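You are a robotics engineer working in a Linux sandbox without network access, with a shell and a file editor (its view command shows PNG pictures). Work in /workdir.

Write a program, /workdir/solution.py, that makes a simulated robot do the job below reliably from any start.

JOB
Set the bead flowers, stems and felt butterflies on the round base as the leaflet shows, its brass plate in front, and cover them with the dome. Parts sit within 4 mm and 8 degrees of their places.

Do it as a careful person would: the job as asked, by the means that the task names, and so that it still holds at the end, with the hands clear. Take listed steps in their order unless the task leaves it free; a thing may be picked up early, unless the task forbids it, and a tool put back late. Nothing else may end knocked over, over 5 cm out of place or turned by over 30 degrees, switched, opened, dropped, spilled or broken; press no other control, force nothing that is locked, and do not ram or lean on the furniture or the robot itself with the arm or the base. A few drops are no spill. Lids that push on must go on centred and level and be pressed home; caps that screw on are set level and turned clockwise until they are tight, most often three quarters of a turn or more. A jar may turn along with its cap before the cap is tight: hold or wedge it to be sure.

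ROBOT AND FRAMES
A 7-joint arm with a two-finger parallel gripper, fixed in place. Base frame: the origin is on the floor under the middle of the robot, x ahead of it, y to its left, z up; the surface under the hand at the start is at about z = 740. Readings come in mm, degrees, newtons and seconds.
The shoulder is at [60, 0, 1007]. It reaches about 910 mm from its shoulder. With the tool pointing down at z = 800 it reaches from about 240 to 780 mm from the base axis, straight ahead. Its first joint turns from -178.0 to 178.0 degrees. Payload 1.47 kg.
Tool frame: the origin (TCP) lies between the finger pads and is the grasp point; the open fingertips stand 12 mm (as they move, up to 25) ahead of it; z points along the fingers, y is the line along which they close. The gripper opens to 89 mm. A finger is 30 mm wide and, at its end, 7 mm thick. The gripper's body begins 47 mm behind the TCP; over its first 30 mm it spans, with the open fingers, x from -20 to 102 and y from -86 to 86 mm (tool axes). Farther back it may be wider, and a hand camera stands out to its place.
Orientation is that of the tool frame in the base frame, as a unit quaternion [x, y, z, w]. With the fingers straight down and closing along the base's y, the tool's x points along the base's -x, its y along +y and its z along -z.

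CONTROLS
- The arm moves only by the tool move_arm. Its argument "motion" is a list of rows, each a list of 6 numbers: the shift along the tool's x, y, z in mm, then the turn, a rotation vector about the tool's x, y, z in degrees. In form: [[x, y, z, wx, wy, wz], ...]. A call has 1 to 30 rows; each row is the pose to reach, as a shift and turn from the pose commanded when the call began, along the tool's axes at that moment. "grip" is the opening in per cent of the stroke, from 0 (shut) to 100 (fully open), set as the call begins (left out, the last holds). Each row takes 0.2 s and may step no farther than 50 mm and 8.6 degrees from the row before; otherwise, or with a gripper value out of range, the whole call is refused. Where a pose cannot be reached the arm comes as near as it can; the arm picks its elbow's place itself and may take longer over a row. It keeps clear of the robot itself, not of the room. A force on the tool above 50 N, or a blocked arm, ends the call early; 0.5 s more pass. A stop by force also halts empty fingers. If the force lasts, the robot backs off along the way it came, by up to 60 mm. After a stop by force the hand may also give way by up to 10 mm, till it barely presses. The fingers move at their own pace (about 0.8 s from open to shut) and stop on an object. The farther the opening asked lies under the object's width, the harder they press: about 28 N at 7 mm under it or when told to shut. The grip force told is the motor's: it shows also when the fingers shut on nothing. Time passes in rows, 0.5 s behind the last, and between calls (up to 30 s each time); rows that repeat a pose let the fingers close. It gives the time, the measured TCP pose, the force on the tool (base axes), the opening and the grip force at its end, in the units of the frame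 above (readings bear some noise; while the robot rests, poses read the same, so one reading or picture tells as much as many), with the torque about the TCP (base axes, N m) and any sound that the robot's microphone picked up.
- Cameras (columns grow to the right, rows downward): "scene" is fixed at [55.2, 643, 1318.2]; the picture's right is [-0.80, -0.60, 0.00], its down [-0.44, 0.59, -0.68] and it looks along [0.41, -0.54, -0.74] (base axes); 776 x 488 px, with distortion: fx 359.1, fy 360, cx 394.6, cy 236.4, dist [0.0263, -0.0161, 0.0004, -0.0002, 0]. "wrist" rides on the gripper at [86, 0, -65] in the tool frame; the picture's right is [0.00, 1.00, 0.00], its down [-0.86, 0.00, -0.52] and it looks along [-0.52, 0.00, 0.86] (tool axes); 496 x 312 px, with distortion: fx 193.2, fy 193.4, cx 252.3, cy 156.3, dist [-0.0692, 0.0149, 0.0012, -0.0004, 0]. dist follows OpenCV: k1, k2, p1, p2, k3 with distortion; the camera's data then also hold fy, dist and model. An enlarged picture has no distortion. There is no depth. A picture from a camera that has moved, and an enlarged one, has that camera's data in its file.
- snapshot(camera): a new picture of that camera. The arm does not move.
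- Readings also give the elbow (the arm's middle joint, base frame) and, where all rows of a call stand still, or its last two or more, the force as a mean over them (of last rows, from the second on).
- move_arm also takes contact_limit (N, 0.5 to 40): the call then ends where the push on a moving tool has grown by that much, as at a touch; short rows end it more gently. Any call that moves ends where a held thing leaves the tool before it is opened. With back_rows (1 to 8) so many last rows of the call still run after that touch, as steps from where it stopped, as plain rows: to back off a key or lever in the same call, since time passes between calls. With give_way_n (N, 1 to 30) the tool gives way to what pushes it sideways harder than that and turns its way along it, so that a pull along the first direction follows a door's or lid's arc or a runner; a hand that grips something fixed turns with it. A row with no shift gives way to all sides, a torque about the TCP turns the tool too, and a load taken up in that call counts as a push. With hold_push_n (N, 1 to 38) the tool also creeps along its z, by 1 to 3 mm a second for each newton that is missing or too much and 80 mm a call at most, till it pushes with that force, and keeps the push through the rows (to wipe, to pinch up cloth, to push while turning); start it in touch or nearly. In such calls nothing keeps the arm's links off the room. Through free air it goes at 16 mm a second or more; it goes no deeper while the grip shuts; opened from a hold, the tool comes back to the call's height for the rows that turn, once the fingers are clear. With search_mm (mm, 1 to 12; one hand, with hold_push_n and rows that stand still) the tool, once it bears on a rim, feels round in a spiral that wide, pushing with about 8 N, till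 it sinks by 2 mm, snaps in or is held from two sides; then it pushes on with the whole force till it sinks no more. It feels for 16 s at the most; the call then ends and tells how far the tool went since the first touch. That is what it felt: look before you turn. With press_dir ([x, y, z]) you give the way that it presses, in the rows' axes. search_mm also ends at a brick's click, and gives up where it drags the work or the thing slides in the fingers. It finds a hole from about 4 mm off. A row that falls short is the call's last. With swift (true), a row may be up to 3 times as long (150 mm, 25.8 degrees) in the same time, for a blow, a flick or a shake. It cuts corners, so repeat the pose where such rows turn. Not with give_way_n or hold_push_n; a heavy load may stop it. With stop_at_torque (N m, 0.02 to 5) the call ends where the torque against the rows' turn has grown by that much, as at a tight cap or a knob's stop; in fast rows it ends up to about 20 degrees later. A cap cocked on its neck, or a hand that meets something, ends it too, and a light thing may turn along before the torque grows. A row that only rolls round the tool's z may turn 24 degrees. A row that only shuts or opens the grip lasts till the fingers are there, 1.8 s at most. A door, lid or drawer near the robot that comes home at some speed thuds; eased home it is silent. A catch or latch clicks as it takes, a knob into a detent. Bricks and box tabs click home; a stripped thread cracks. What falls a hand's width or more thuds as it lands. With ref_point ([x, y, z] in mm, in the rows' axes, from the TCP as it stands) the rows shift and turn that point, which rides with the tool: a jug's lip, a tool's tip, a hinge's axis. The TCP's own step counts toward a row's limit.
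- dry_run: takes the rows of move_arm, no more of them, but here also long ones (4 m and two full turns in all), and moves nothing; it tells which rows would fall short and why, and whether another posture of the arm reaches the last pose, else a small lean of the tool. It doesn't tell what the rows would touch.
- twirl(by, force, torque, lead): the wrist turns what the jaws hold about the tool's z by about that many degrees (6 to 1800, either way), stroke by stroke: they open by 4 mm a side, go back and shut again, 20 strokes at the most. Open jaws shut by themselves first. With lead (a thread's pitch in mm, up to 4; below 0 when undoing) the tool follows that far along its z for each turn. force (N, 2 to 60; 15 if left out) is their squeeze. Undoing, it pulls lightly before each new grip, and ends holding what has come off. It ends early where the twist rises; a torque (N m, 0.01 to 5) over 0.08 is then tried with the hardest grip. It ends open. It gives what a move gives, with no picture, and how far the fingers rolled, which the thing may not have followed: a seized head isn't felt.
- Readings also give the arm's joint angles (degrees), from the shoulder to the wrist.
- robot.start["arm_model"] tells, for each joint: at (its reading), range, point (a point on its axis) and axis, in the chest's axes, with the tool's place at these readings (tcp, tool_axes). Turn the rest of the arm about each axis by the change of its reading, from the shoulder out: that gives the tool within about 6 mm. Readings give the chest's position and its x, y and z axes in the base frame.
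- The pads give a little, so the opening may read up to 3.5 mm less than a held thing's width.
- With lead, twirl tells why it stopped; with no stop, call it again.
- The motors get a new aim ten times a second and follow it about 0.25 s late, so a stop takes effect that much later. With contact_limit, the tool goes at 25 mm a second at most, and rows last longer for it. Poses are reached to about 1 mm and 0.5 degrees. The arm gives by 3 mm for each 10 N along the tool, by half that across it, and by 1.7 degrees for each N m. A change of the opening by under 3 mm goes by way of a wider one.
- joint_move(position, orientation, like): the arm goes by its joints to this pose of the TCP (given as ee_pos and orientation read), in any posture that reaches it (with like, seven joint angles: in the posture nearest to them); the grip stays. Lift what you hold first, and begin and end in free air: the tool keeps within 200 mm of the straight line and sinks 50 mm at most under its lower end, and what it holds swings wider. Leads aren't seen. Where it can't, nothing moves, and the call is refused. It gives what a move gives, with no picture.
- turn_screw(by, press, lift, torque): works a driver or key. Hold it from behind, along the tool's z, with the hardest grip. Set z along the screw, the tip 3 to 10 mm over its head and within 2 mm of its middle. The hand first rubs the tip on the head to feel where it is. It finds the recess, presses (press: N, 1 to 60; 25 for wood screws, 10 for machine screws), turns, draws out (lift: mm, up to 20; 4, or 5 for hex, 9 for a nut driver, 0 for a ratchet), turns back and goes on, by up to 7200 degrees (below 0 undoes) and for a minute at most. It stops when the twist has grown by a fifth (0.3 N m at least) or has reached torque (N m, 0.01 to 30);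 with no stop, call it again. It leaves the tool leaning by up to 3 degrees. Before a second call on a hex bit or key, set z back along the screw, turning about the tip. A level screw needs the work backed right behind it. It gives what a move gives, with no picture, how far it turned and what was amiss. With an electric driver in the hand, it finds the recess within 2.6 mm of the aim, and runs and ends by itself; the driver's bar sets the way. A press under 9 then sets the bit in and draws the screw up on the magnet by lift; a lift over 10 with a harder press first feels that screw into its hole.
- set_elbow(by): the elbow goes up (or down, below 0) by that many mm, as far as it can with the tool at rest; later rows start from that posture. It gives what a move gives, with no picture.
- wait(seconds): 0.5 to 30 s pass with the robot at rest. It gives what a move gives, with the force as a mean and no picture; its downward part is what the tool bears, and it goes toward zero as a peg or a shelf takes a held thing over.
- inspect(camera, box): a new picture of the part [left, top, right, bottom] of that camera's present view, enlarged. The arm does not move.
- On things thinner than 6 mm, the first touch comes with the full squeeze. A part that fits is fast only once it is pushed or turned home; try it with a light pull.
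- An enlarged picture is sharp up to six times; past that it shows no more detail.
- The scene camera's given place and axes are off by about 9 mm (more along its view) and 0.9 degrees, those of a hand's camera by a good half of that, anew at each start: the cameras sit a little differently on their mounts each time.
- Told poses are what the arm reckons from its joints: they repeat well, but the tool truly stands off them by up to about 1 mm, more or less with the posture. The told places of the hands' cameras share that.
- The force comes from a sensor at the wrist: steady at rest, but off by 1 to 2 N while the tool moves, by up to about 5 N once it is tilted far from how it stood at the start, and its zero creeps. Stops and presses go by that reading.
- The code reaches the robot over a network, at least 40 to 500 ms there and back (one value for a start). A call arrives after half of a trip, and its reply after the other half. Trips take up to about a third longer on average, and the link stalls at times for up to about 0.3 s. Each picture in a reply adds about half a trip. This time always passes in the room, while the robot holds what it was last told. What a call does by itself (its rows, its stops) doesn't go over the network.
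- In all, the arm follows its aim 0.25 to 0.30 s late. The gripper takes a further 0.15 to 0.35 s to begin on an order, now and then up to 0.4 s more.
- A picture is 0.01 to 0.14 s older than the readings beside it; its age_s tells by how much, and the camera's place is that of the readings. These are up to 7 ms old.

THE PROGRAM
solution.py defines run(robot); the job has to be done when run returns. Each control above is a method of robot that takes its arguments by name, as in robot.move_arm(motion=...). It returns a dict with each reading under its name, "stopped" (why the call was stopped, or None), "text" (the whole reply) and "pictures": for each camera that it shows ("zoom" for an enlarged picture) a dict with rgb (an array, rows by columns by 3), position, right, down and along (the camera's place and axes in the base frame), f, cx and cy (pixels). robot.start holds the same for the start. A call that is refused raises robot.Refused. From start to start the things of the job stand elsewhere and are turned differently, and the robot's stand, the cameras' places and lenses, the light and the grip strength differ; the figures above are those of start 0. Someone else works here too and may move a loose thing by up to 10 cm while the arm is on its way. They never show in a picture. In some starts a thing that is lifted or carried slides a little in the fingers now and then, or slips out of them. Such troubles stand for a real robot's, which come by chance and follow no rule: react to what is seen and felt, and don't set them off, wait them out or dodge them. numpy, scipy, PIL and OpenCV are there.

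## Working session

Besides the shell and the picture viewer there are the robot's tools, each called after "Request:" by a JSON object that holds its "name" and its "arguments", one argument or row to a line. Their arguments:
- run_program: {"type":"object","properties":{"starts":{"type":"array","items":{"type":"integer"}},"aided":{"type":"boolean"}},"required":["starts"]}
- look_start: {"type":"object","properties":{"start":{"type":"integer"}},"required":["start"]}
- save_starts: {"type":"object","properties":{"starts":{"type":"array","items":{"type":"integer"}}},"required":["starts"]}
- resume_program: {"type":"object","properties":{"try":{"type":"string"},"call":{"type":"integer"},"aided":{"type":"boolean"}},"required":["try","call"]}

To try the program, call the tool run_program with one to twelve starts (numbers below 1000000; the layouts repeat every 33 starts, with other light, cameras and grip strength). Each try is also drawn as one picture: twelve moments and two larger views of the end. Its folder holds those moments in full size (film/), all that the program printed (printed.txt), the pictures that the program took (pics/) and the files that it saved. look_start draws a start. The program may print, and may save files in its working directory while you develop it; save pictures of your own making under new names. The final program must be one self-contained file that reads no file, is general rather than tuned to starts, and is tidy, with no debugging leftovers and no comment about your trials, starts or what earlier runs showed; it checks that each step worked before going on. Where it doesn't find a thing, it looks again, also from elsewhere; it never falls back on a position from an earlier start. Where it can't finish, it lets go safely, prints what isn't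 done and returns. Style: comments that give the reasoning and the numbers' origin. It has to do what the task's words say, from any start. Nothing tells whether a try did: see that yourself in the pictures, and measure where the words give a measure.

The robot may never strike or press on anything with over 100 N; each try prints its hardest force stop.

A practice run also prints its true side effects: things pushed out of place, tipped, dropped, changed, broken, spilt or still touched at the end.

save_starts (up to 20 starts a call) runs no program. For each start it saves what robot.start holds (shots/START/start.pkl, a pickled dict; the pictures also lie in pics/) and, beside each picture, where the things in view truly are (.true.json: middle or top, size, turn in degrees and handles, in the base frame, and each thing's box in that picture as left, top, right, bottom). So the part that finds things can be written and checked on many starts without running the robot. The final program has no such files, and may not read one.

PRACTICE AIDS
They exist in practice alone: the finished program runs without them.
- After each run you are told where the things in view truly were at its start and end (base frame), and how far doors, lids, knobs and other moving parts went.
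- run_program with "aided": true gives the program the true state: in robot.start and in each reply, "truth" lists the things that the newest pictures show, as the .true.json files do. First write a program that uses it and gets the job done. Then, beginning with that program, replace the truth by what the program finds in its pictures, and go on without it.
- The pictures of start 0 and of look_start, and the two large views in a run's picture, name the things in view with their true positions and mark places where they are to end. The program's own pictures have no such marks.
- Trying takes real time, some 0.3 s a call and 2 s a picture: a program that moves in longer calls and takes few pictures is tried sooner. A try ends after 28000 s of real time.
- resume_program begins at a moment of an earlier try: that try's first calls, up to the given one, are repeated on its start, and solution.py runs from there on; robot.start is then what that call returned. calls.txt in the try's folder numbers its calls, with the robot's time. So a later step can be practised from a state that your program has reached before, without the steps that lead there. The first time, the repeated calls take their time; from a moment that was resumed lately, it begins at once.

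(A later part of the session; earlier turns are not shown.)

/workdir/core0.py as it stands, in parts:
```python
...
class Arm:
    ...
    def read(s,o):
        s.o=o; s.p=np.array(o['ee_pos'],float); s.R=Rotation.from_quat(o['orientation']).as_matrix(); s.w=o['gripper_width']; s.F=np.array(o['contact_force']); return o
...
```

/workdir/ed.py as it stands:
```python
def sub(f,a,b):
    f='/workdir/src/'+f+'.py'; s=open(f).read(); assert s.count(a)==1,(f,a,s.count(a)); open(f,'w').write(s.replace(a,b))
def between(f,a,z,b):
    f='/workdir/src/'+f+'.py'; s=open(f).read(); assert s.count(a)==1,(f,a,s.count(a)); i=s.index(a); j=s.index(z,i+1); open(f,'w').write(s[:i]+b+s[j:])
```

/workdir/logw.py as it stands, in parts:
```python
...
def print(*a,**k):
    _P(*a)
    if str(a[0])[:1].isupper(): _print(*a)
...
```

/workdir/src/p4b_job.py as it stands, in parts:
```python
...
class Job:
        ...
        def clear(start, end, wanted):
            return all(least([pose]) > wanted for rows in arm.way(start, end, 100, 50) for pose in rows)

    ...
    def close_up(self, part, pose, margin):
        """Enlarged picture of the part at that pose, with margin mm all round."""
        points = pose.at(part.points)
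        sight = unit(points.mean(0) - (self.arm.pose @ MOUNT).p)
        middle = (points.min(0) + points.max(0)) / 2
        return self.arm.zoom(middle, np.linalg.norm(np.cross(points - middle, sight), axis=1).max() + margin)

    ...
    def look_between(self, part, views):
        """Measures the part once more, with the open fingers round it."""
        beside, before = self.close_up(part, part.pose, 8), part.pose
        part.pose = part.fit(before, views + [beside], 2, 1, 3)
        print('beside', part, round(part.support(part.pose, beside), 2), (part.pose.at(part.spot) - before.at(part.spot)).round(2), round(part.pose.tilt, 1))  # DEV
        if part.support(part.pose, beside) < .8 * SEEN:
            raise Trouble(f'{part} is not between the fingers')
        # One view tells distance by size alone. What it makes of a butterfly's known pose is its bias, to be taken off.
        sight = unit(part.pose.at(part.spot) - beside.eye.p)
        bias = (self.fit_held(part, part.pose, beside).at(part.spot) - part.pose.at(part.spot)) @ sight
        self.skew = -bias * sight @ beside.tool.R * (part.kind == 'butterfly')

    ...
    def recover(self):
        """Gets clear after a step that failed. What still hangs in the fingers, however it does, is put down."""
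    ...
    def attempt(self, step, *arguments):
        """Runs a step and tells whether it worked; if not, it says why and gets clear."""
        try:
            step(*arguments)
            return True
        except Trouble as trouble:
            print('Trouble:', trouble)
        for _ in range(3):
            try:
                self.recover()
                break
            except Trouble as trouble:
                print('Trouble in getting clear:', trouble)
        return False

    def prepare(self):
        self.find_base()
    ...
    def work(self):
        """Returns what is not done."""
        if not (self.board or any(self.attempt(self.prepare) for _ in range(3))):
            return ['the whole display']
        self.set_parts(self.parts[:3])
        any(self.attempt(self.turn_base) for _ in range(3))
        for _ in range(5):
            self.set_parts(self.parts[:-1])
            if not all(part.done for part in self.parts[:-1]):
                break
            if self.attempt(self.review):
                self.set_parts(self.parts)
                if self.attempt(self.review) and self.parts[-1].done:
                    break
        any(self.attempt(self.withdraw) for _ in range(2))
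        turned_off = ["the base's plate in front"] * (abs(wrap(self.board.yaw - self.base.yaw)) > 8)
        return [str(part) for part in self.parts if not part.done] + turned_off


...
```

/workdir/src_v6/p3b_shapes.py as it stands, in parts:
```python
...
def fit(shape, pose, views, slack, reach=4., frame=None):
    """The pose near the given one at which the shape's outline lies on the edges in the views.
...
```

View /workdir/m.png

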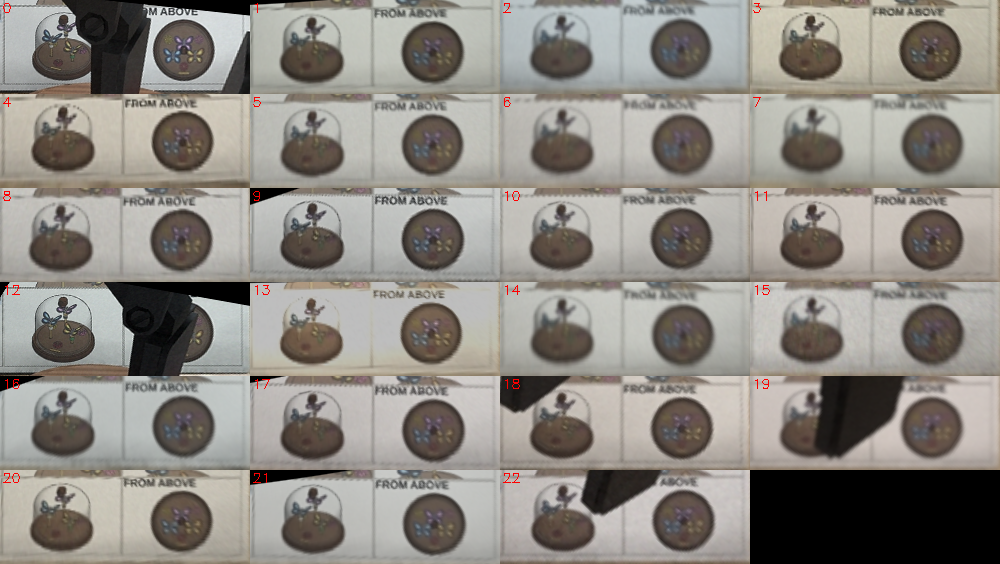

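```bash
cd /workdir && cat > e4.py <<'E'
from ed import *
sub('p4b_job','''        beside, before = self.close_up(part, part.pose, 8), part.pose
        part.pose = part.fit(before, views + [beside], 2, 1, 3)
''','''        beside = self.close_up(part, part.pose, 8)
        before = part.pose  # DEV
        part.pose = part.fit(part.pose, views + [beside], 2, 1, 3)
''')
sub('p4b_job','''        """Runs a step and tells whether it worked; if not, it says why and gets clear."""
        try:
            step(*arguments)
            return True
        except Trouble as trouble:
            print('Trouble:', trouble)
        for _ in range(3):
            try:
                self.recover()
                break
            except Trouble as trouble:
''','''        """Runs a step and tells whether it worked; if not, it says why and gets clear."""
        # A picture that is refused, or a fit that finds nothing to work on, makes a failed step as well.
        failures = (Trouble, self.robot.Refused, ValueError, cv2.error)
        try:
            step(*arguments)
            return True
        except failures as trouble:
            print('Trouble:', trouble)
            if not isinstance(trouble, Trouble): print('UNEXPECTED', _tb.format_exc())  # DEV
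        for _ in range(3):
            try:
                self.recover()
                break
            except failures as trouble:
''')
sub('p4b_job','''        if not (self.board or any(self.attempt(self.prepare) for _ in range(3))):
''','''        if self.board: self.prepare = lambda: None  # DEV
        if not any(self.attempt(self.prepare) for _ in range(3)):
''')
E
python e4.py; cat > final.sh <<'E'
#!/bin/bash
cd /workdir; cat src/p*.py | grep -v '# DEV$' > final.py; python -m pyflakes final.py; python -c "import ast;ast.parse(open('final.py').read())"; wc -l final.py
E
chmod +x final.sh; ./final.sh; awk 'length>120{print FILENAME":"FNR": "length}' final.py | wc -l; awk 'length>120{print FNR": "$0}' final.py; python - <<'E'
import ast,re
s=open('/workdir/final.py').read(); t=ast.parse(s)
names=set()
for n in ast.walk(t):
    if isinstance(n,(ast.FunctionDef,ast.ClassDef)): names.add(n.name)
    if isinstance(n,ast.Attribute) and isinstance(n.ctx,ast.Store): names.add(n.attr)
for n in t.body:
    if isinstance(n,ast.Assign):
        for x in ast.walk(n.targets[0]):
            if isinstance(x,ast.Name): names.add(x.id)
loads=[n.id for n in ast.walk(t) if isinstance(n,ast.Name) and isinstance(n.ctx,ast.Load)]+[n.attr for n in ast.walk(t) if isinstance(n,ast.Attribute) and isinstance(n.ctx,ast.Load)]
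print('unused',[n for n in names if n not in loads])
for f in ast.walk(t):
    if isinstance(f,ast.FunctionDef):
        st={n.id for n in ast.walk(f) if isinstance(n,ast.Name) and isinstance(n.ctx,ast.Store)}|{a.arg for a in f.args.args}
        ld={n.id for n in ast.walk(f) if isinstance(n,ast.Name) and isinstance(n.ctx,ast.Load)}
        u=st-ld-{'_','self'}
        if u: print(f.name,u)
E
grep -n "print(" final.py; grep -n -i "trial\|start [0-9]\|earlier\|debug\|DEV" final.py
```

```text
2091 final.py
14
321:         if abs(self._swing(start, goal)) < 30 or all(posture(pose).bend > least for rows in calls for pose in rows[::2]):
1010:         """How far the part would reach into the floor. Racks and edges are left out, since a pin may be in or by them."""
1163:         self.load = self.hold = self.held = None  # the part in the fingers, by which hold, and its pose in the tool frame
1233:         """The base's exact marks, which are the free holes and the flowers that are set, and the parts that hide them."""
1323:             stops = [arm.joints, np.where([shoulder, upper, shoulder, elbow, hand, wrist, hand], usual, arm.joints), usual]
1352:         for height in np.arange(arm.pose.p[2] if self.load else max(arm.pose.p[2], goal.p[2]), 1150, 6 if self.load else 12):
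1537:         """(price, grip) of the best grip to fetch a part that cannot be set from that pose, and to put it down better."""
1589:                 tool, price = tool.shifted(lift * UP), price + lift / 5 if lift < middle[2] - body[:, 2].min() else np.inf
1603:             return option[0] + (price if price <= DEAREST else DEAREST + min(self.rescue_grip(part, option[1], room)[0], 30))
1605:         spots = [(y, vec(self.board.at([x, y, 0])[:2], room.felt)) for x in range(-330, 331, 30) for y in range(-120, 121, 30)]
1834:         for attempt, offset in enumerate([(0, 0), (0, 0), (1.2, 0), (-1.2, 0), (0, 1.2), (0, -1.2), (2.4, 0), (-2.4, 0)]):
1922:             self.travel(drawn_in(Pose(self.base.p + (190 if dome.done else 150) * UP + 40 * heading(yaw), tool_axes(yaw))), OPEN)
1933:                 pose = fit(shape, part.pose, views, (.3, .3, .3, 3, 3, 3) if part.stem else (1, 1, 1, 0, 0, 0), 6, pivot)
1972:         """Turns the base's plate to the board's front, in strokes so short that the heads stay on the fingers' edges."""
unused ['__matmul__', 'force', 'run', '__str__', '__init__']
1908:                print(f'Leaning in its seat: {part}, by {4 * off:.1f} mm')
2035:            print('Trouble:', trouble)
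2041:                print('Trouble in getting clear:', trouble)
2091:    print('Not done: ' + ', '.join(left) if left else 'Done: all parts are set and covered.')
python3.13: No module named pyflakes
```

```bash
cd /workdir && ls && cat final.sh mk.sh && ./final.sh && awk 'length>120{print FILENAME": "FNR": "length}' src/*.py && grep -n "\.force\b" src/*.py logw.py
```

```text
arm.pkl
bad1.pkl
bad2.pkl
cal.pkl
cal0.py
core0.py
dv.py
e1.py
e2.py
e3.py
e4.py
ed.py
exp1.py
final.py
final.sh
gains.pkl
lib0.py
logw.py
m.png
m2.png
m3.png
m_36.png
m_46.png
meas.py
mk.sh
mont.py
o1.txt
o2.txt
pics
resume.txt
runs
shots
solution.py
solution_dev_backup.py
src
src_v1
src_v2
src_v3
src_v4
src_v5
src_v5pre
src_v6
start0
t1.py
t10.py
t11.py
t12.py
t13.py
t14.py
t15.py
t16.py
t17.py
t18.py
t19.py
t2.py
t20.py
t21.py
t22.py
t23.py
t24.py
t25.py
t26.py
t27.py
t3.py
t30.py
t31.py
t32.py
t33.py
t34.py
t35.py
t36.py
t37.py
t38.py
t39.py
t4.py
t40.py
t41.py
t42.py
t43.py
t44.py
t45.py
t46.py
t47.py
t48.py
t49.py
t5.py
t50.py
t6.py
t7.py
t8.py
t9.py
tab.py
tf.py
tg.py
th.py
tour.py
tr.sh
ts.sh
vf.py
#!/bin/bash
cd /workdir; cat src/p*.py | grep -v '# DEV$' > final.py; python -m pyflakes final.py; python -c "import ast;ast.parse(open('final.py').read())"; wc -l final.py
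#!/bin/bash
cd /workdir; cat src/p*.py logw.py > solution.py; python -m pyflakes solution.py 2>/dev/null; python -c "import ast;ast.parse(open('solution.py').read())"; wc -l solution.py
2091 final.py
src/p2_arm.py: 136: 121
src/p3d_room.py: 91: 122
src/p4b_job.py: 19: 122
src/p4b_job.py: 91: 122
src/p4b_job.py: 128: 138
src/p4b_job.py: 183: 123
src/p4b_job.py: 213: 125
src/p4b_job.py: 403: 122
src/p4b_job.py: 455: 122
src/p4b_job.py: 469: 125
src/p4b_job.py: 471: 127
src/p4b_job.py: 513: 199
src/p4b_job.py: 526: 164
src/p4b_job.py: 544: 194
src/p4b_job.py: 661: 138
src/p4b_job.py: 710: 122
src/p4b_job.py: 774: 154
src/p4b_job.py: 801: 129
src/p4b_job.py: 812: 121
src/p4b_job.py: 852: 121
src/p2_arm.py:83:        self.force, self.torque = vec(reply['contact_force']), vec(reply['wrist_torque'])
src/p4b_job.py:680:        print('seat', self.load, ((self.arm.pose @ self.held).p - place.p).round(2), self.arm.force)  # DEV
src/p4b_job.py:726:            print('enter', part, attempt, round(depth, 2), arm.force)  # DEV
src/p4b_job.py:746:            print('dome down', ((arm.pose @ self.held).p - place.p).round(1), arm.force, arm.torque - hanging)  # DEV
src/p4b_job.py:870:            print('turned', round(stroke), arm.force)  # DEV
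python3.13: No module named pyflakes
```

```bash
cd /workdir && sed -n 1,520p final.py
```

```text
"""Dome display: flowers, stems and butterflies go on the walnut base, and the dome over them.

Everything is found with the wrist camera. A part is looked at before it is gripped, measured
in the fingers before it is put down, and measured again once it has been let go.
Lengths are in mm, angles in degrees, forces in N.
"""
from collections import namedtuple
from itertools import combinations, permutations, product

import cv2
import numpy as np
from scipy.ndimage import map_coordinates
from scipy.optimize import least_squares
from scipy.spatial.transform import Rotation


class Trouble(Exception):
    """A step did not work out; the text says what was seen or felt."""


# ---------------------------------------------------------------------------------- geometry

UP = np.array([0., 0., 1.])


def vec(*parts):
    return np.hstack(parts).astype(float)


def first(items):
    return items[0]


def ranked(pairs):
    """(score, thing) pairs, the highest score first."""
    return sorted(pairs, key=first, reverse=True)


def norm(v):
    return float(np.linalg.norm(v))


def unit(v):
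    return v / np.maximum(np.linalg.norm(v, axis=-1, keepdims=True), 1e-9)


def wrap(angle):
    return (angle + 180) % 360 - 180


def rot(rotation_vector):
    return Rotation.from_rotvec(rotation_vector, degrees=True).as_matrix()


def rotvec(matrix):
    return Rotation.from_matrix(matrix).as_rotvec(degrees=True)


def trued(matrix):
    """The nearest exact rotation; rounding errors would else grow with each product."""
    return Rotation.from_matrix(matrix).as_matrix()


def rz(angle):
    return rot([0, 0, angle])


def heading(angle):
    return rz(angle)[:, 0]


def bearing(v):
    return float(np.degrees(np.arctan2(v[1], v[0])))


def ring(radius, z=0., n=24):
    a = np.arange(n) * 2 * np.pi / n
    return np.c_[radius * np.cos(a), radius * np.sin(a), np.full(n, z)]


class Pose(namedtuple('Pose', 'p R')):
    """Place and axes of a frame; a @ b is b, given in a's frame, in the frame that a is given in."""

    def __matmul__(self, other):
        return Pose(self.p + self.R @ other.p, self.R @ other.R)

    def inverse(self):
        return Pose(-self.R.T @ self.p, self.R.T)

    def at(self, points):
        return np.asarray(points, float) @ self.R.T + self.p

    def shifted(self, by):
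        return Pose(self.p + by, self.R)

    def turned(self, turn, point):
        """After the turn (a matrix) about a point."""
        return Pose(point + turn @ (self.p - point), turn @ self.R)

    def raised_to(self, z):
        return Pose(vec(self.p[:2], z), self.R)

    @property
    def yaw(self):
        """Turn about the vertical of a frame that stands about upright."""
        return bearing([self.R[0, 0] + self.R[1, 1], self.R[1, 0] - self.R[0, 1]])

    @property
    def tilt(self):
        return float(np.degrees(np.arccos(np.clip(self.R[2, 2], -1, 1))))


def tool_axes(yaw, lean=0.):
    """Fingers down, the camera looking toward the bearing yaw, the fingers leaning that way too."""
    return rz(yaw) @ rot([0, -lean, 0]) @ np.diag([-1., 1., -1.])


def tool_yaw(axes):
    return bearing(axes[:, 1]) - 90


def tool_lean(axes):
    return bearing([-axes[2, 2], axes[:, 2] @ heading(tool_yaw(axes))])


def fingertip(opening):
    """The fingers swing on 55 mm links: their tips are 12 mm ahead of the TCP when open, 25 at most."""
    return 55 * np.sqrt(1 - ((opening / 2 - 9) / 55) ** 2) - 30


# ---------------------------------------------------------------------------------- camera

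# Roughly the wrist camera's pose in the tool frame, as the task gives it (columns: right, down, along).
MOUNT = Pose(vec(86, 0, -65), trued([[0, -.86, -.52], [1, 0, 0], [0, -.52, .86]]))


class View:
    """A picture with its camera. mount_error (3 shifts, 3 turns) corrects the camera's told pose."""

    def __init__(self, picture, mount_error=(0,) * 6, gains=(1, 1, 1)):
        self.rgb = picture['rgb'].astype(np.float32) * np.float32(gains)
        self.smooth = cv2.GaussianBlur(self.rgb, (0, 0), .8)
        self.maps = {}
        self.f = vec(picture['f'], picture.get('fy') or picture['f'])
        self.centre = vec(picture['cx'], picture['cy'])
        self.dist = picture.get('dist')
        self.size = vec(self.rgb.shape[1::-1])
        axes = np.stack([picture[k] for k in ('right', 'down', 'along')], 1)
        self.told = Pose(vec(picture['position']), trued(axes))
        self.tool = None  # the tool's pose at that time, where the arm took the picture
        self.correct(mount_error)

    def correct(self, mount_error):
        self.eye = self.told @ Pose(vec(mount_error[:3]), rot(mount_error[3:6]))
        return self

    def depth(self, points):
        return (points - self.eye.p) @ self.eye.R[:, 2]

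    def project(self, points):
        q = (points - self.eye.p) @ self.eye.R
        z = np.maximum(q[..., 2], 1.)
        x, y = np.clip(q[..., 0] / z, -3, 3), np.clip(q[..., 1] / z, -3, 3)
        if self.dist is not None:
            k1, k2, p1, p2, k3 = self.dist
            r = np.minimum(x * x + y * y, 3.)
            g = 1 + r * (k1 + r * (k2 + r * k3))
            x, y = (x * g + 2 * p1 * x * y + p2 * (r + 2 * x * x),
                    y * g + p1 * (r + 2 * y * y) + 2 * p2 * x * y)
        return np.stack([x, y], -1) * self.f + self.centre

    def inside(self, pixels, margin=2):
        return ((pixels >= margin) & (pixels <= self.size - 1 - margin)).all(-1)

    def sample(self, image, pixels):
        """Values of an image of this view at an (n, m, 2) array of pixels; 0 off the picture."""
        return cv2.remap(image, pixels.astype(np.float32), None, cv2.INTER_LINEAR)


def grid(centre, half, step):
    """Level square of points around centre, as a (rows, columns, 3) array; x grows with the column."""
    g = np.arange(-int(half / step), int(half / step) + 1) * float(step)
    x, y = np.meshgrid(g, g)
    return np.stack([x, y, 0 * x], -1) + centre



# ---------------------------------------------------------------------------------- arm

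# From the arm model: the shoulder's place, the lengths from joint to joint, the angle between the forearm's
# axis and that line, and the way from the wrist joint to the TCP across and along the tool.
SHOULDER = vec(60, 0, 1007)
UPPER_ARM, FOREARM, FOREARM_KINK, WRIST_ACROSS, WRIST_ALONG = 297.6, 351.2, 12.75, 76., 247.
FULL_REACH = UPPER_ARM + FOREARM - 12  # a little short of the stretched arm
OPEN, EMPTY = 88.8, 1.5  # the widest opening, and half that on the thinnest thing here, a wing

# The distance from shoulder to wrist joint, the last joint's angle, and how far the hand points under the forearm.
Posture = namedtuple('Posture', 'reach roll bend')


def outward(point):
    return bearing(point - SHOULDER)


def posture(pose):
    """How the arm stands for that pose with its elbow straight up.

    The wrist joint lies beside the tool's axis, toward the forearm, whose direction in turn follows from it.
    """
    along = pose.R[:, 2]
    flange = pose.p - WRIST_ALONG * along - SHOULDER
    across = unit(flange * [1, 1, 0])
    for _ in range(3):
        wrist = flange - WRIST_ACROSS * across
        reach, out = norm(wrist), unit(wrist * [1, 1, 0])
        corner = np.arccos(min((FOREARM ** 2 + reach ** 2 - UPPER_ARM ** 2) / (2 * FOREARM * reach), 1))
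        pitch = np.arcsin(wrist[2] / reach) - corner - np.radians(FOREARM_KINK)
        forearm, under = np.cos(pitch) * out + np.sin(pitch) * UP, np.sin(pitch) * out - np.cos(pitch) * UP
        across = unit(forearm - (forearm @ along) * along)
    return Posture(reach, -bearing(across @ pose.R), float(np.degrees(np.arcsin(np.clip(along @ under, -1, 1)))))


def strain(pose):
    """Price of the arm's posture at that pose; infinite if the arm cannot take it.

    Folded under 235 mm, the arm meets itself. Where the hand points along the forearm, the wrist flips over.
    The last joint ends at 175 degrees; the elbow makes up for more, which is the harder the nearer the hand is.
    """
    reach, roll, bend = posture(pose)
    if not 235 < reach < FULL_REACH or bend < -2:
        return np.inf
    return max(12 - bend, 0) / 3 + max(abs(roll) - 150, 0) / 30 * (1 + max(300 - reach, 0) / 20)


def reachable_at_all(point):
    return 230 < norm(point[:2]) and norm((point - SHOULDER)[:2]) < 880


def drawn_in(pose):
    """The pose, brought toward the robot as far as the arm's length asks."""
    for _ in range(8):
        excess = posture(pose).reach - FULL_REACH
        if excess < 0:
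            break
        pose = pose.shifted(-heading(outward(pose.p)) * (excess + 1))
    return pose


def erect(pose):
    return Pose(pose.p, tool_axes(tool_yaw(pose.R)))


class Arm:
    """Moves in the base frame, the grip in mm, and pictures with a corrected camera."""

    def __init__(self, robot):
        self.robot = robot
        self.lens = robot.start['pictures']['wrist']
        self.mounts = []  # picture by picture, the camera's told pose in the tool's reading, less MOUNT
        self.mount_error = np.zeros(6)
        self.gains = np.ones(3)
        self.most_roll = 190
        self.missed, self.stuck = [], False  # poses that the arm failed to reach, and whether it still stands so
        self._read(robot.start)

    def _read(self, reply, aim=None):
        self.opening = reply['gripper_width']
        self.force, self.torque = vec(reply['contact_force']), vec(reply['wrist_torque'])
        self.joints, self.elbow = vec(reply['joint angles']), vec(reply['elbow'])
        self.pose = self.reading = Pose(vec(reply['ee_pos']), Rotation.from_quat(reply['orientation']).as_matrix())
        # Rows count from the commanded pose, so an aim that was reached beats the noisy reading.
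        if aim and self.near(aim, 2):
            self.pose = aim
        return reply['stopped']

    def _call(self, control, aim=None, **arguments):
        try:
            return self._read(getattr(self.robot, control)(**arguments), aim)
        except self.robot.Refused as refusal:
            raise Trouble(f'the arm refused a move: {refusal}') from None

    def near(self, pose, mm):
        return norm(pose.p - self.pose.p) < mm and norm(rotvec(pose.R.T @ self.pose.R)) < .6 * mm

    def send(self, poses, opening=None, **options):
        """One call with a row for each pose. Returns why it was stopped, or None."""
        back = self.pose.inverse()
        rows = [vec(q.p, rotvec(q.R)).tolist() for q in (back @ pose for pose in poses)]
        if opening is not None:
            options['grip'] = float(np.clip(100 * opening / OPEN, 0, 100))
        return self._call('move_arm', poses[-1], motion=rows, **options)

    def _swing(self, start, goal):
        """Turn about the vertical from start to goal, the way round that the last joint allows.

        Small moves may be made in touch with things, so they never go the long way round.
        """
        turn = wrap(tool_yaw(goal.R) - tool_yaw(start.R))
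        now = self.joints[6] + wrap(posture(start).roll - self.joints[6])
        about = now - turn + wrap(outward(goal.p) - outward(start.p))
        then = about + wrap(posture(goal).roll - about)
        small = abs(turn) < 10 and norm(goal.p - start.p) < 120
        return turn + 360 * np.sign(then) * (abs(then) > self.most_roll and not small)

    def _rows(self, start, goal, speed, turn_rate):
        """The rows of a straight move, cut into calls that each start and end softly."""
        swing = self._swing(start, goal)
        rest = rotvec(start.R.T @ rz(-swing) @ goal.R)
        angle = abs(swing) + norm(rest)
        # A row takes 0.2 s; one call takes 30 rows, two of which go to the soft start and end.
        rows = max(norm(goal.p - start.p) / (.2 * speed), angle / (.2 * turn_rate), 1)
        calls = int(np.ceil(max(rows / 26, angle / 170)))
        n = int(np.ceil(rows / calls)) + 2
        steps = np.minimum(np.minimum(np.arange(n), np.arange(n)[::-1]) * .34 + .33, 1) if n > 3 else np.ones(2)
        return [[drawn_in(Pose(start.p + s * (goal.p - start.p), rz(s * swing) @ start.R @ rot(s * rest)))
                 for s in (call + np.cumsum(steps) / steps.sum()) / calls] for call in range(calls)]

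    def way(self, start, goal, speed=160., turn_rate=35.):
        """The calls of a straight move. A leaning hand that would swing past the forearm's line swings erect."""
        calls, least = self._rows(start, goal, speed, turn_rate), min(posture(start).bend, posture(goal).bend, 12) - 4
        if abs(self._swing(start, goal)) < 30 or all(posture(pose).bend > least for rows in calls for pose in rows[::2]):
            return calls
        stops = [start, erect(start), erect(goal), goal]
        return [rows for a, b in zip(stops, stops[1:]) for rows in self._rows(a, b, speed, turn_rate)]

    def go(self, goal, speed=160., **options):
        """Straight move. Returns why it ended early, or None."""
        for poses in self.way(self.pose, goal, speed):
            stopped = self.send(poses, **options)
            if not stopped and not self.near(poses[-1], 4):
                self.rest()
                stopped = None if self.near(poses[-1], 4) else 'it fell short'
            if stopped and ('fell short' in stopped or 'blocked' in stopped):
                self.missed.append(goal)
                self.stuck = True
                if abs(self.joints[6]) > 173:
                    self.most_roll = 180  # the elbow does not make up enough here
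            if stopped:
                return stopped
        return None

    def move(self, goal, **options):
        """A move that has to arrive."""
        stopped = self.go(goal, **options)
        if stopped:
            raise Trouble(f'a move ended early ({stopped})')

    def by_joints(self, goal, like=None):
        """Goes by the joints; unless told other angles, into the posture with the elbow up and the wrist unflipped."""
        like = vec(outward(goal.p), 15, 0, 95, 0, 80, posture(goal).roll) if like is None else like
        self._call('joint_move', position=goal.p.tolist(), orientation=Rotation.from_matrix(goal.R).as_quat().tolist(),
                   like=like.tolist())

    def pose_at(self, joints):
        """The tool's pose at these joint angles, by the arm model."""
        start = self.robot.start
        model, pose = start['arm_model'], Pose(vec(start['chest position']), trued(np.transpose(start['chest axes'])))
        for angle, at, point, axis in zip(joints, model['at'], model['point'], model['axis']):
            pose = pose @ Pose(0 * UP, np.eye(3)).turned(rot((angle - at) * unit(vec(axis))), vec(point))
        return pose @ Pose(vec(model['tcp']), trued(np.transpose(model['tool_axes'])))

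    def raise_elbow(self):
        """An elbow that has gone aside stays there by itself. It comes back up unless the last joint still needs it."""
        aside = (self.elbow - SHOULDER) @ heading(outward(self.pose.p - WRIST_ALONG * self.pose.R[:, 2]) + 90)
        if abs(aside) > 50 and abs(posture(self.pose).roll) < 160:
            self._call('set_elbow', self.pose, by=300)

    def cramped(self):
        """Whether shoulder or wrist has flipped over, so that a joint will soon come to its end."""
        return bool((np.abs(self.joints[[0, 2, 4]]) > (150, 100, 110)).any() or self.joints[5] < 0)

    def grip(self, opening):
        """Opening 0 squeezes with the full force."""
        self.send([self.pose], opening)

    def rest(self):
        self._call('wait', self.pose, seconds=.5)

    def _view(self, picture):
        view = View(picture, self.mount_error, self.gains)
        # The camera's told pose is steadier than the TCP's, once many readings have told how the two go together.
        mount = (self.reading @ MOUNT).inverse() @ view.told
        self.mounts.append(vec(mount.p, rotvec(mount.R)))
        usual = np.median(self.mounts, axis=0)
        view.tool = view.told @ (MOUNT @ Pose(usual[:3], rot(usual[3:]))).inverse()
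        # Each move misses anew by some 0.3 mm, so only a part of this miss tells of the commanded pose.
        off, share = self.pose.inverse() @ view.tool, .35 if self.near(view.tool, 2) else 1
        self.pose = self.pose @ Pose(share * off.p, rot(share * rotvec(off.R)))
        return view

    def snapshot(self):
        return self._view(self.robot.snapshot(camera='wrist')['pictures']['wrist'])

    def zoom(self, point, half):
        """Enlarged picture that shows half mm above and below the point."""
        eye = self.pose @ MOUNT
        wide = View(dict(self.lens, position=eye.p, right=eye.R[:, 0], down=eye.R[:, 1], along=eye.R[:, 2]),
                    self.mount_error)
        share = np.clip(2 * wide.f[1] * half / max(wide.depth(point), 1) / wide.size[1], 1 / 6, 1)
        reach = share * wide.size / 2
        middle = np.clip(wide.project(point), reach, wide.size - reach)
        box = [int(round(x)) for x in vec(middle - reach, middle + reach)]
        return self._view(self.robot.inspect(camera='wrist', box=box)['pictures']['zoom'])


# ---------------------------------------------------------------------------------- the base's holes

# Heights and sizes, measured in calibrated pictures. The base's frame has its origin in the middle
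# of the platform, x to the right and y to the back; the brass plate lies at -y.
BOARD_Z, BASE_Z, HOLE_DEPTH, LEDGE_DROP = 750., 780., 16., 8.
HOLES = dict(red=(0, -53), yellow=(-50, 35), pink=(50, 35), short=(36, -18), medium=(-36, -18), long=(0, 22))
HOLES = {name: vec(place, 0) for name, place in HOLES.items()}


def disc(step, outer, inner=0., reach=None):
    """Averaging kernel over a disc or ring, for maps with that step."""
    r = np.linalg.norm(grid(0, reach or outer, step), axis=-1)
    mask = ((r >= inner) & (r <= outer)).astype(np.float32)
    return mask / mask.sum()


def peaks(score, apart, count, least):
    """Cells of the highest local maxima, best first."""
    tops = (score >= cv2.dilate(score, np.ones((2 * apart + 1,) * 2, np.uint8))) & (score > least)
    return sorted(zip(*np.nonzero(tops)), key=lambda cell: -score[cell])[:count]


def brown_discs(view):
    """Where the base may be, as (score, point): discs of its size that are redder than all round them.

    Only differences of log(red / blue) count, so the camera's colour cast drops out.
    """
    step = 4
    points = grid(vec(300, 0, BASE_Z - LEDGE_DROP), 950, step)
    pixels = view.project(points)
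    seen = (view.inside(pixels) & (view.depth(points) > 50)).astype(np.float32)
    smooth = cv2.blur(view.rgb, (3, 3)) + 6
    redness = view.sample(np.log(smooth[..., 0] / smooth[..., 2]), pixels) * seen

    def mean(kernel):
        share = cv2.filter2D(seen, -1, kernel)
        return np.where(share > .4, cv2.filter2D(redness, -1, kernel) / np.maximum(share, .4), np.nan)

    around = grid(0, 130, step)
    sector = np.floor(np.arctan2(around[..., 1], around[..., 0]) / np.pi * 4) % 8
    drops = []
    for k in range(8):
        inner, outer = (disc(step, *radii, reach=130) * (sector == k) for radii in ((92, 50), (130, 108)))
        drops.append(mean(inner / inner.sum()) - mean(outer / outer.sum()))
    # The worst two sectors are left out, since a finger or the board's frame may lie there.
    score = np.sort(np.nan_to_num(drops), axis=0)[2:5].mean(0).astype(np.float32)
    return [(score[cell], vec(points[cell][:2], BASE_Z)) for cell in peaks(score, 25, 3, .06)]


def hole_map(view, centre, half):
    """Level points around centre, and how much each looks like a dark hole in a bright brass ring."""
    step = .5
    points = grid(centre, half, step)
    pixels = view.project(points)
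    light = np.log(view.sample(view.rgb[..., :2].mean(-1), pixels) + 8)
    score = cv2.filter2D(light, -1, disc(step, 4.6, 3.6, 5) - disc(step, 2.5, 0, 5))
    return points, score * cv2.erode(view.inside(pixels).astype(np.uint8), np.ones((21, 21), np.uint8))


def hole_centre(view, point):
    """Fits a circle to the step from the dark hole to its ring, along 32 rays."""
    light = cv2.GaussianBlur(view.rgb[..., :2].mean(-1), (0, 0), .6)
    rays, radii = ring(1, n=32), np.arange(1.5, 4.6, .05)
    for _ in range(2):
        pixels = view.project(point + rays[:, None] * radii[:, None])
        profiles = map_coordinates(light, [pixels[..., 1], pixels[..., 0]], mode='nearest')
        edge = radii[np.gradient(profiles, axis=1).argmax(1)]
        circle = least_squares(lambda x: rays[:, :2] @ x[:2] + x[2] - edge, [0, 0, 3.1], loss='cauchy', f_scale=.15)
        point = point + vec(circle.x[:2], 0)
    return point


def match_holes(view, centre, slack):
    """The empty base's pose and its holes by name, from one picture; None without five holes in pattern."""
    points, score = hole_map(view, centre, 65 + slack)
    found = np.array([points[cell] for cell in peaks(score, 10, 12, .2)]).reshape(-1, 3)
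    pattern, best = np.array(list(HOLES.values())), None
    for a, b in permutations(found, 2):
        for p, q in combinations(pattern, 2):
            if abs(norm(a - b) / norm(p - q) - 1) < .07:
                turn = rz(bearing(b - a) - bearing(q - p))
                pose = Pose((a + b) / 2 - turn @ (p + q) / 2, turn)
                gaps = np.linalg.norm(pose.at(pattern)[:, None] - found, axis=2)
                misfit = np.minimum(gaps.min(1), 4).sum()
                if (gaps.min(1) < 4).sum() >= 5 and (best is None or misfit < best[0]):
                    best = misfit, pose, gaps
    if best is None:
        return None
    return best[1], {name: hole_centre(view, found[gaps.argmin()])
                     for name, gaps in zip(HOLES, best[2]) if gaps.min() < 4}


def calibrate(sightings, base):
    """The camera's mount error and the base's pose that explain the holes' pixels in all views.

    sightings are (view, hole's name, pixel). The task gives the mount's error as some 5 mm and 0.5 degrees.
    """
    def misfit(x):
        pose, rest = Pose(x[6:9], rz(x[9])), [x[:3] / 5, x[3:6] / .5, x[8:9] - BASE_Z]
        for view, name, pixel in sightings:
            point = pose.at(HOLES[name])
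            rest.append((view.correct(x[:6]).project(point) - pixel) * view.depth(point) / view.f / .2)
        return np.concatenate(rest)

    fit = least_squares(misfit, vec(np.zeros(6), base.p, base.yaw), loss='soft_l1')
    return fit.x[:6], Pose(fit.x[6:9], rz(fit.x[9])), .2 * float(np.median(np.abs(fit.fun[7:])))


# ---------------------------------------------------------------------------------- shapes

# Hue, its half width, least and most saturation of each material, with the grey felt as white point.
COLOURS = {
    'red': (-4, 13, .33, 2), 'pink': (-29, 17, .27, 2), 'yellow': (49, 10, .42, 2), 'green': (130, 45, .28, 2),
    'blue': (-148, 30, .26, 2), 'purple': (-75, 30, .19, 2), 'orange': (37, 22, .5, 2),
    'blue patch': (-161, 13, .24, .6), 'purple patch': (-57, 17, .17, .46), 'orange patch': (51, 12, .42, 2),
```

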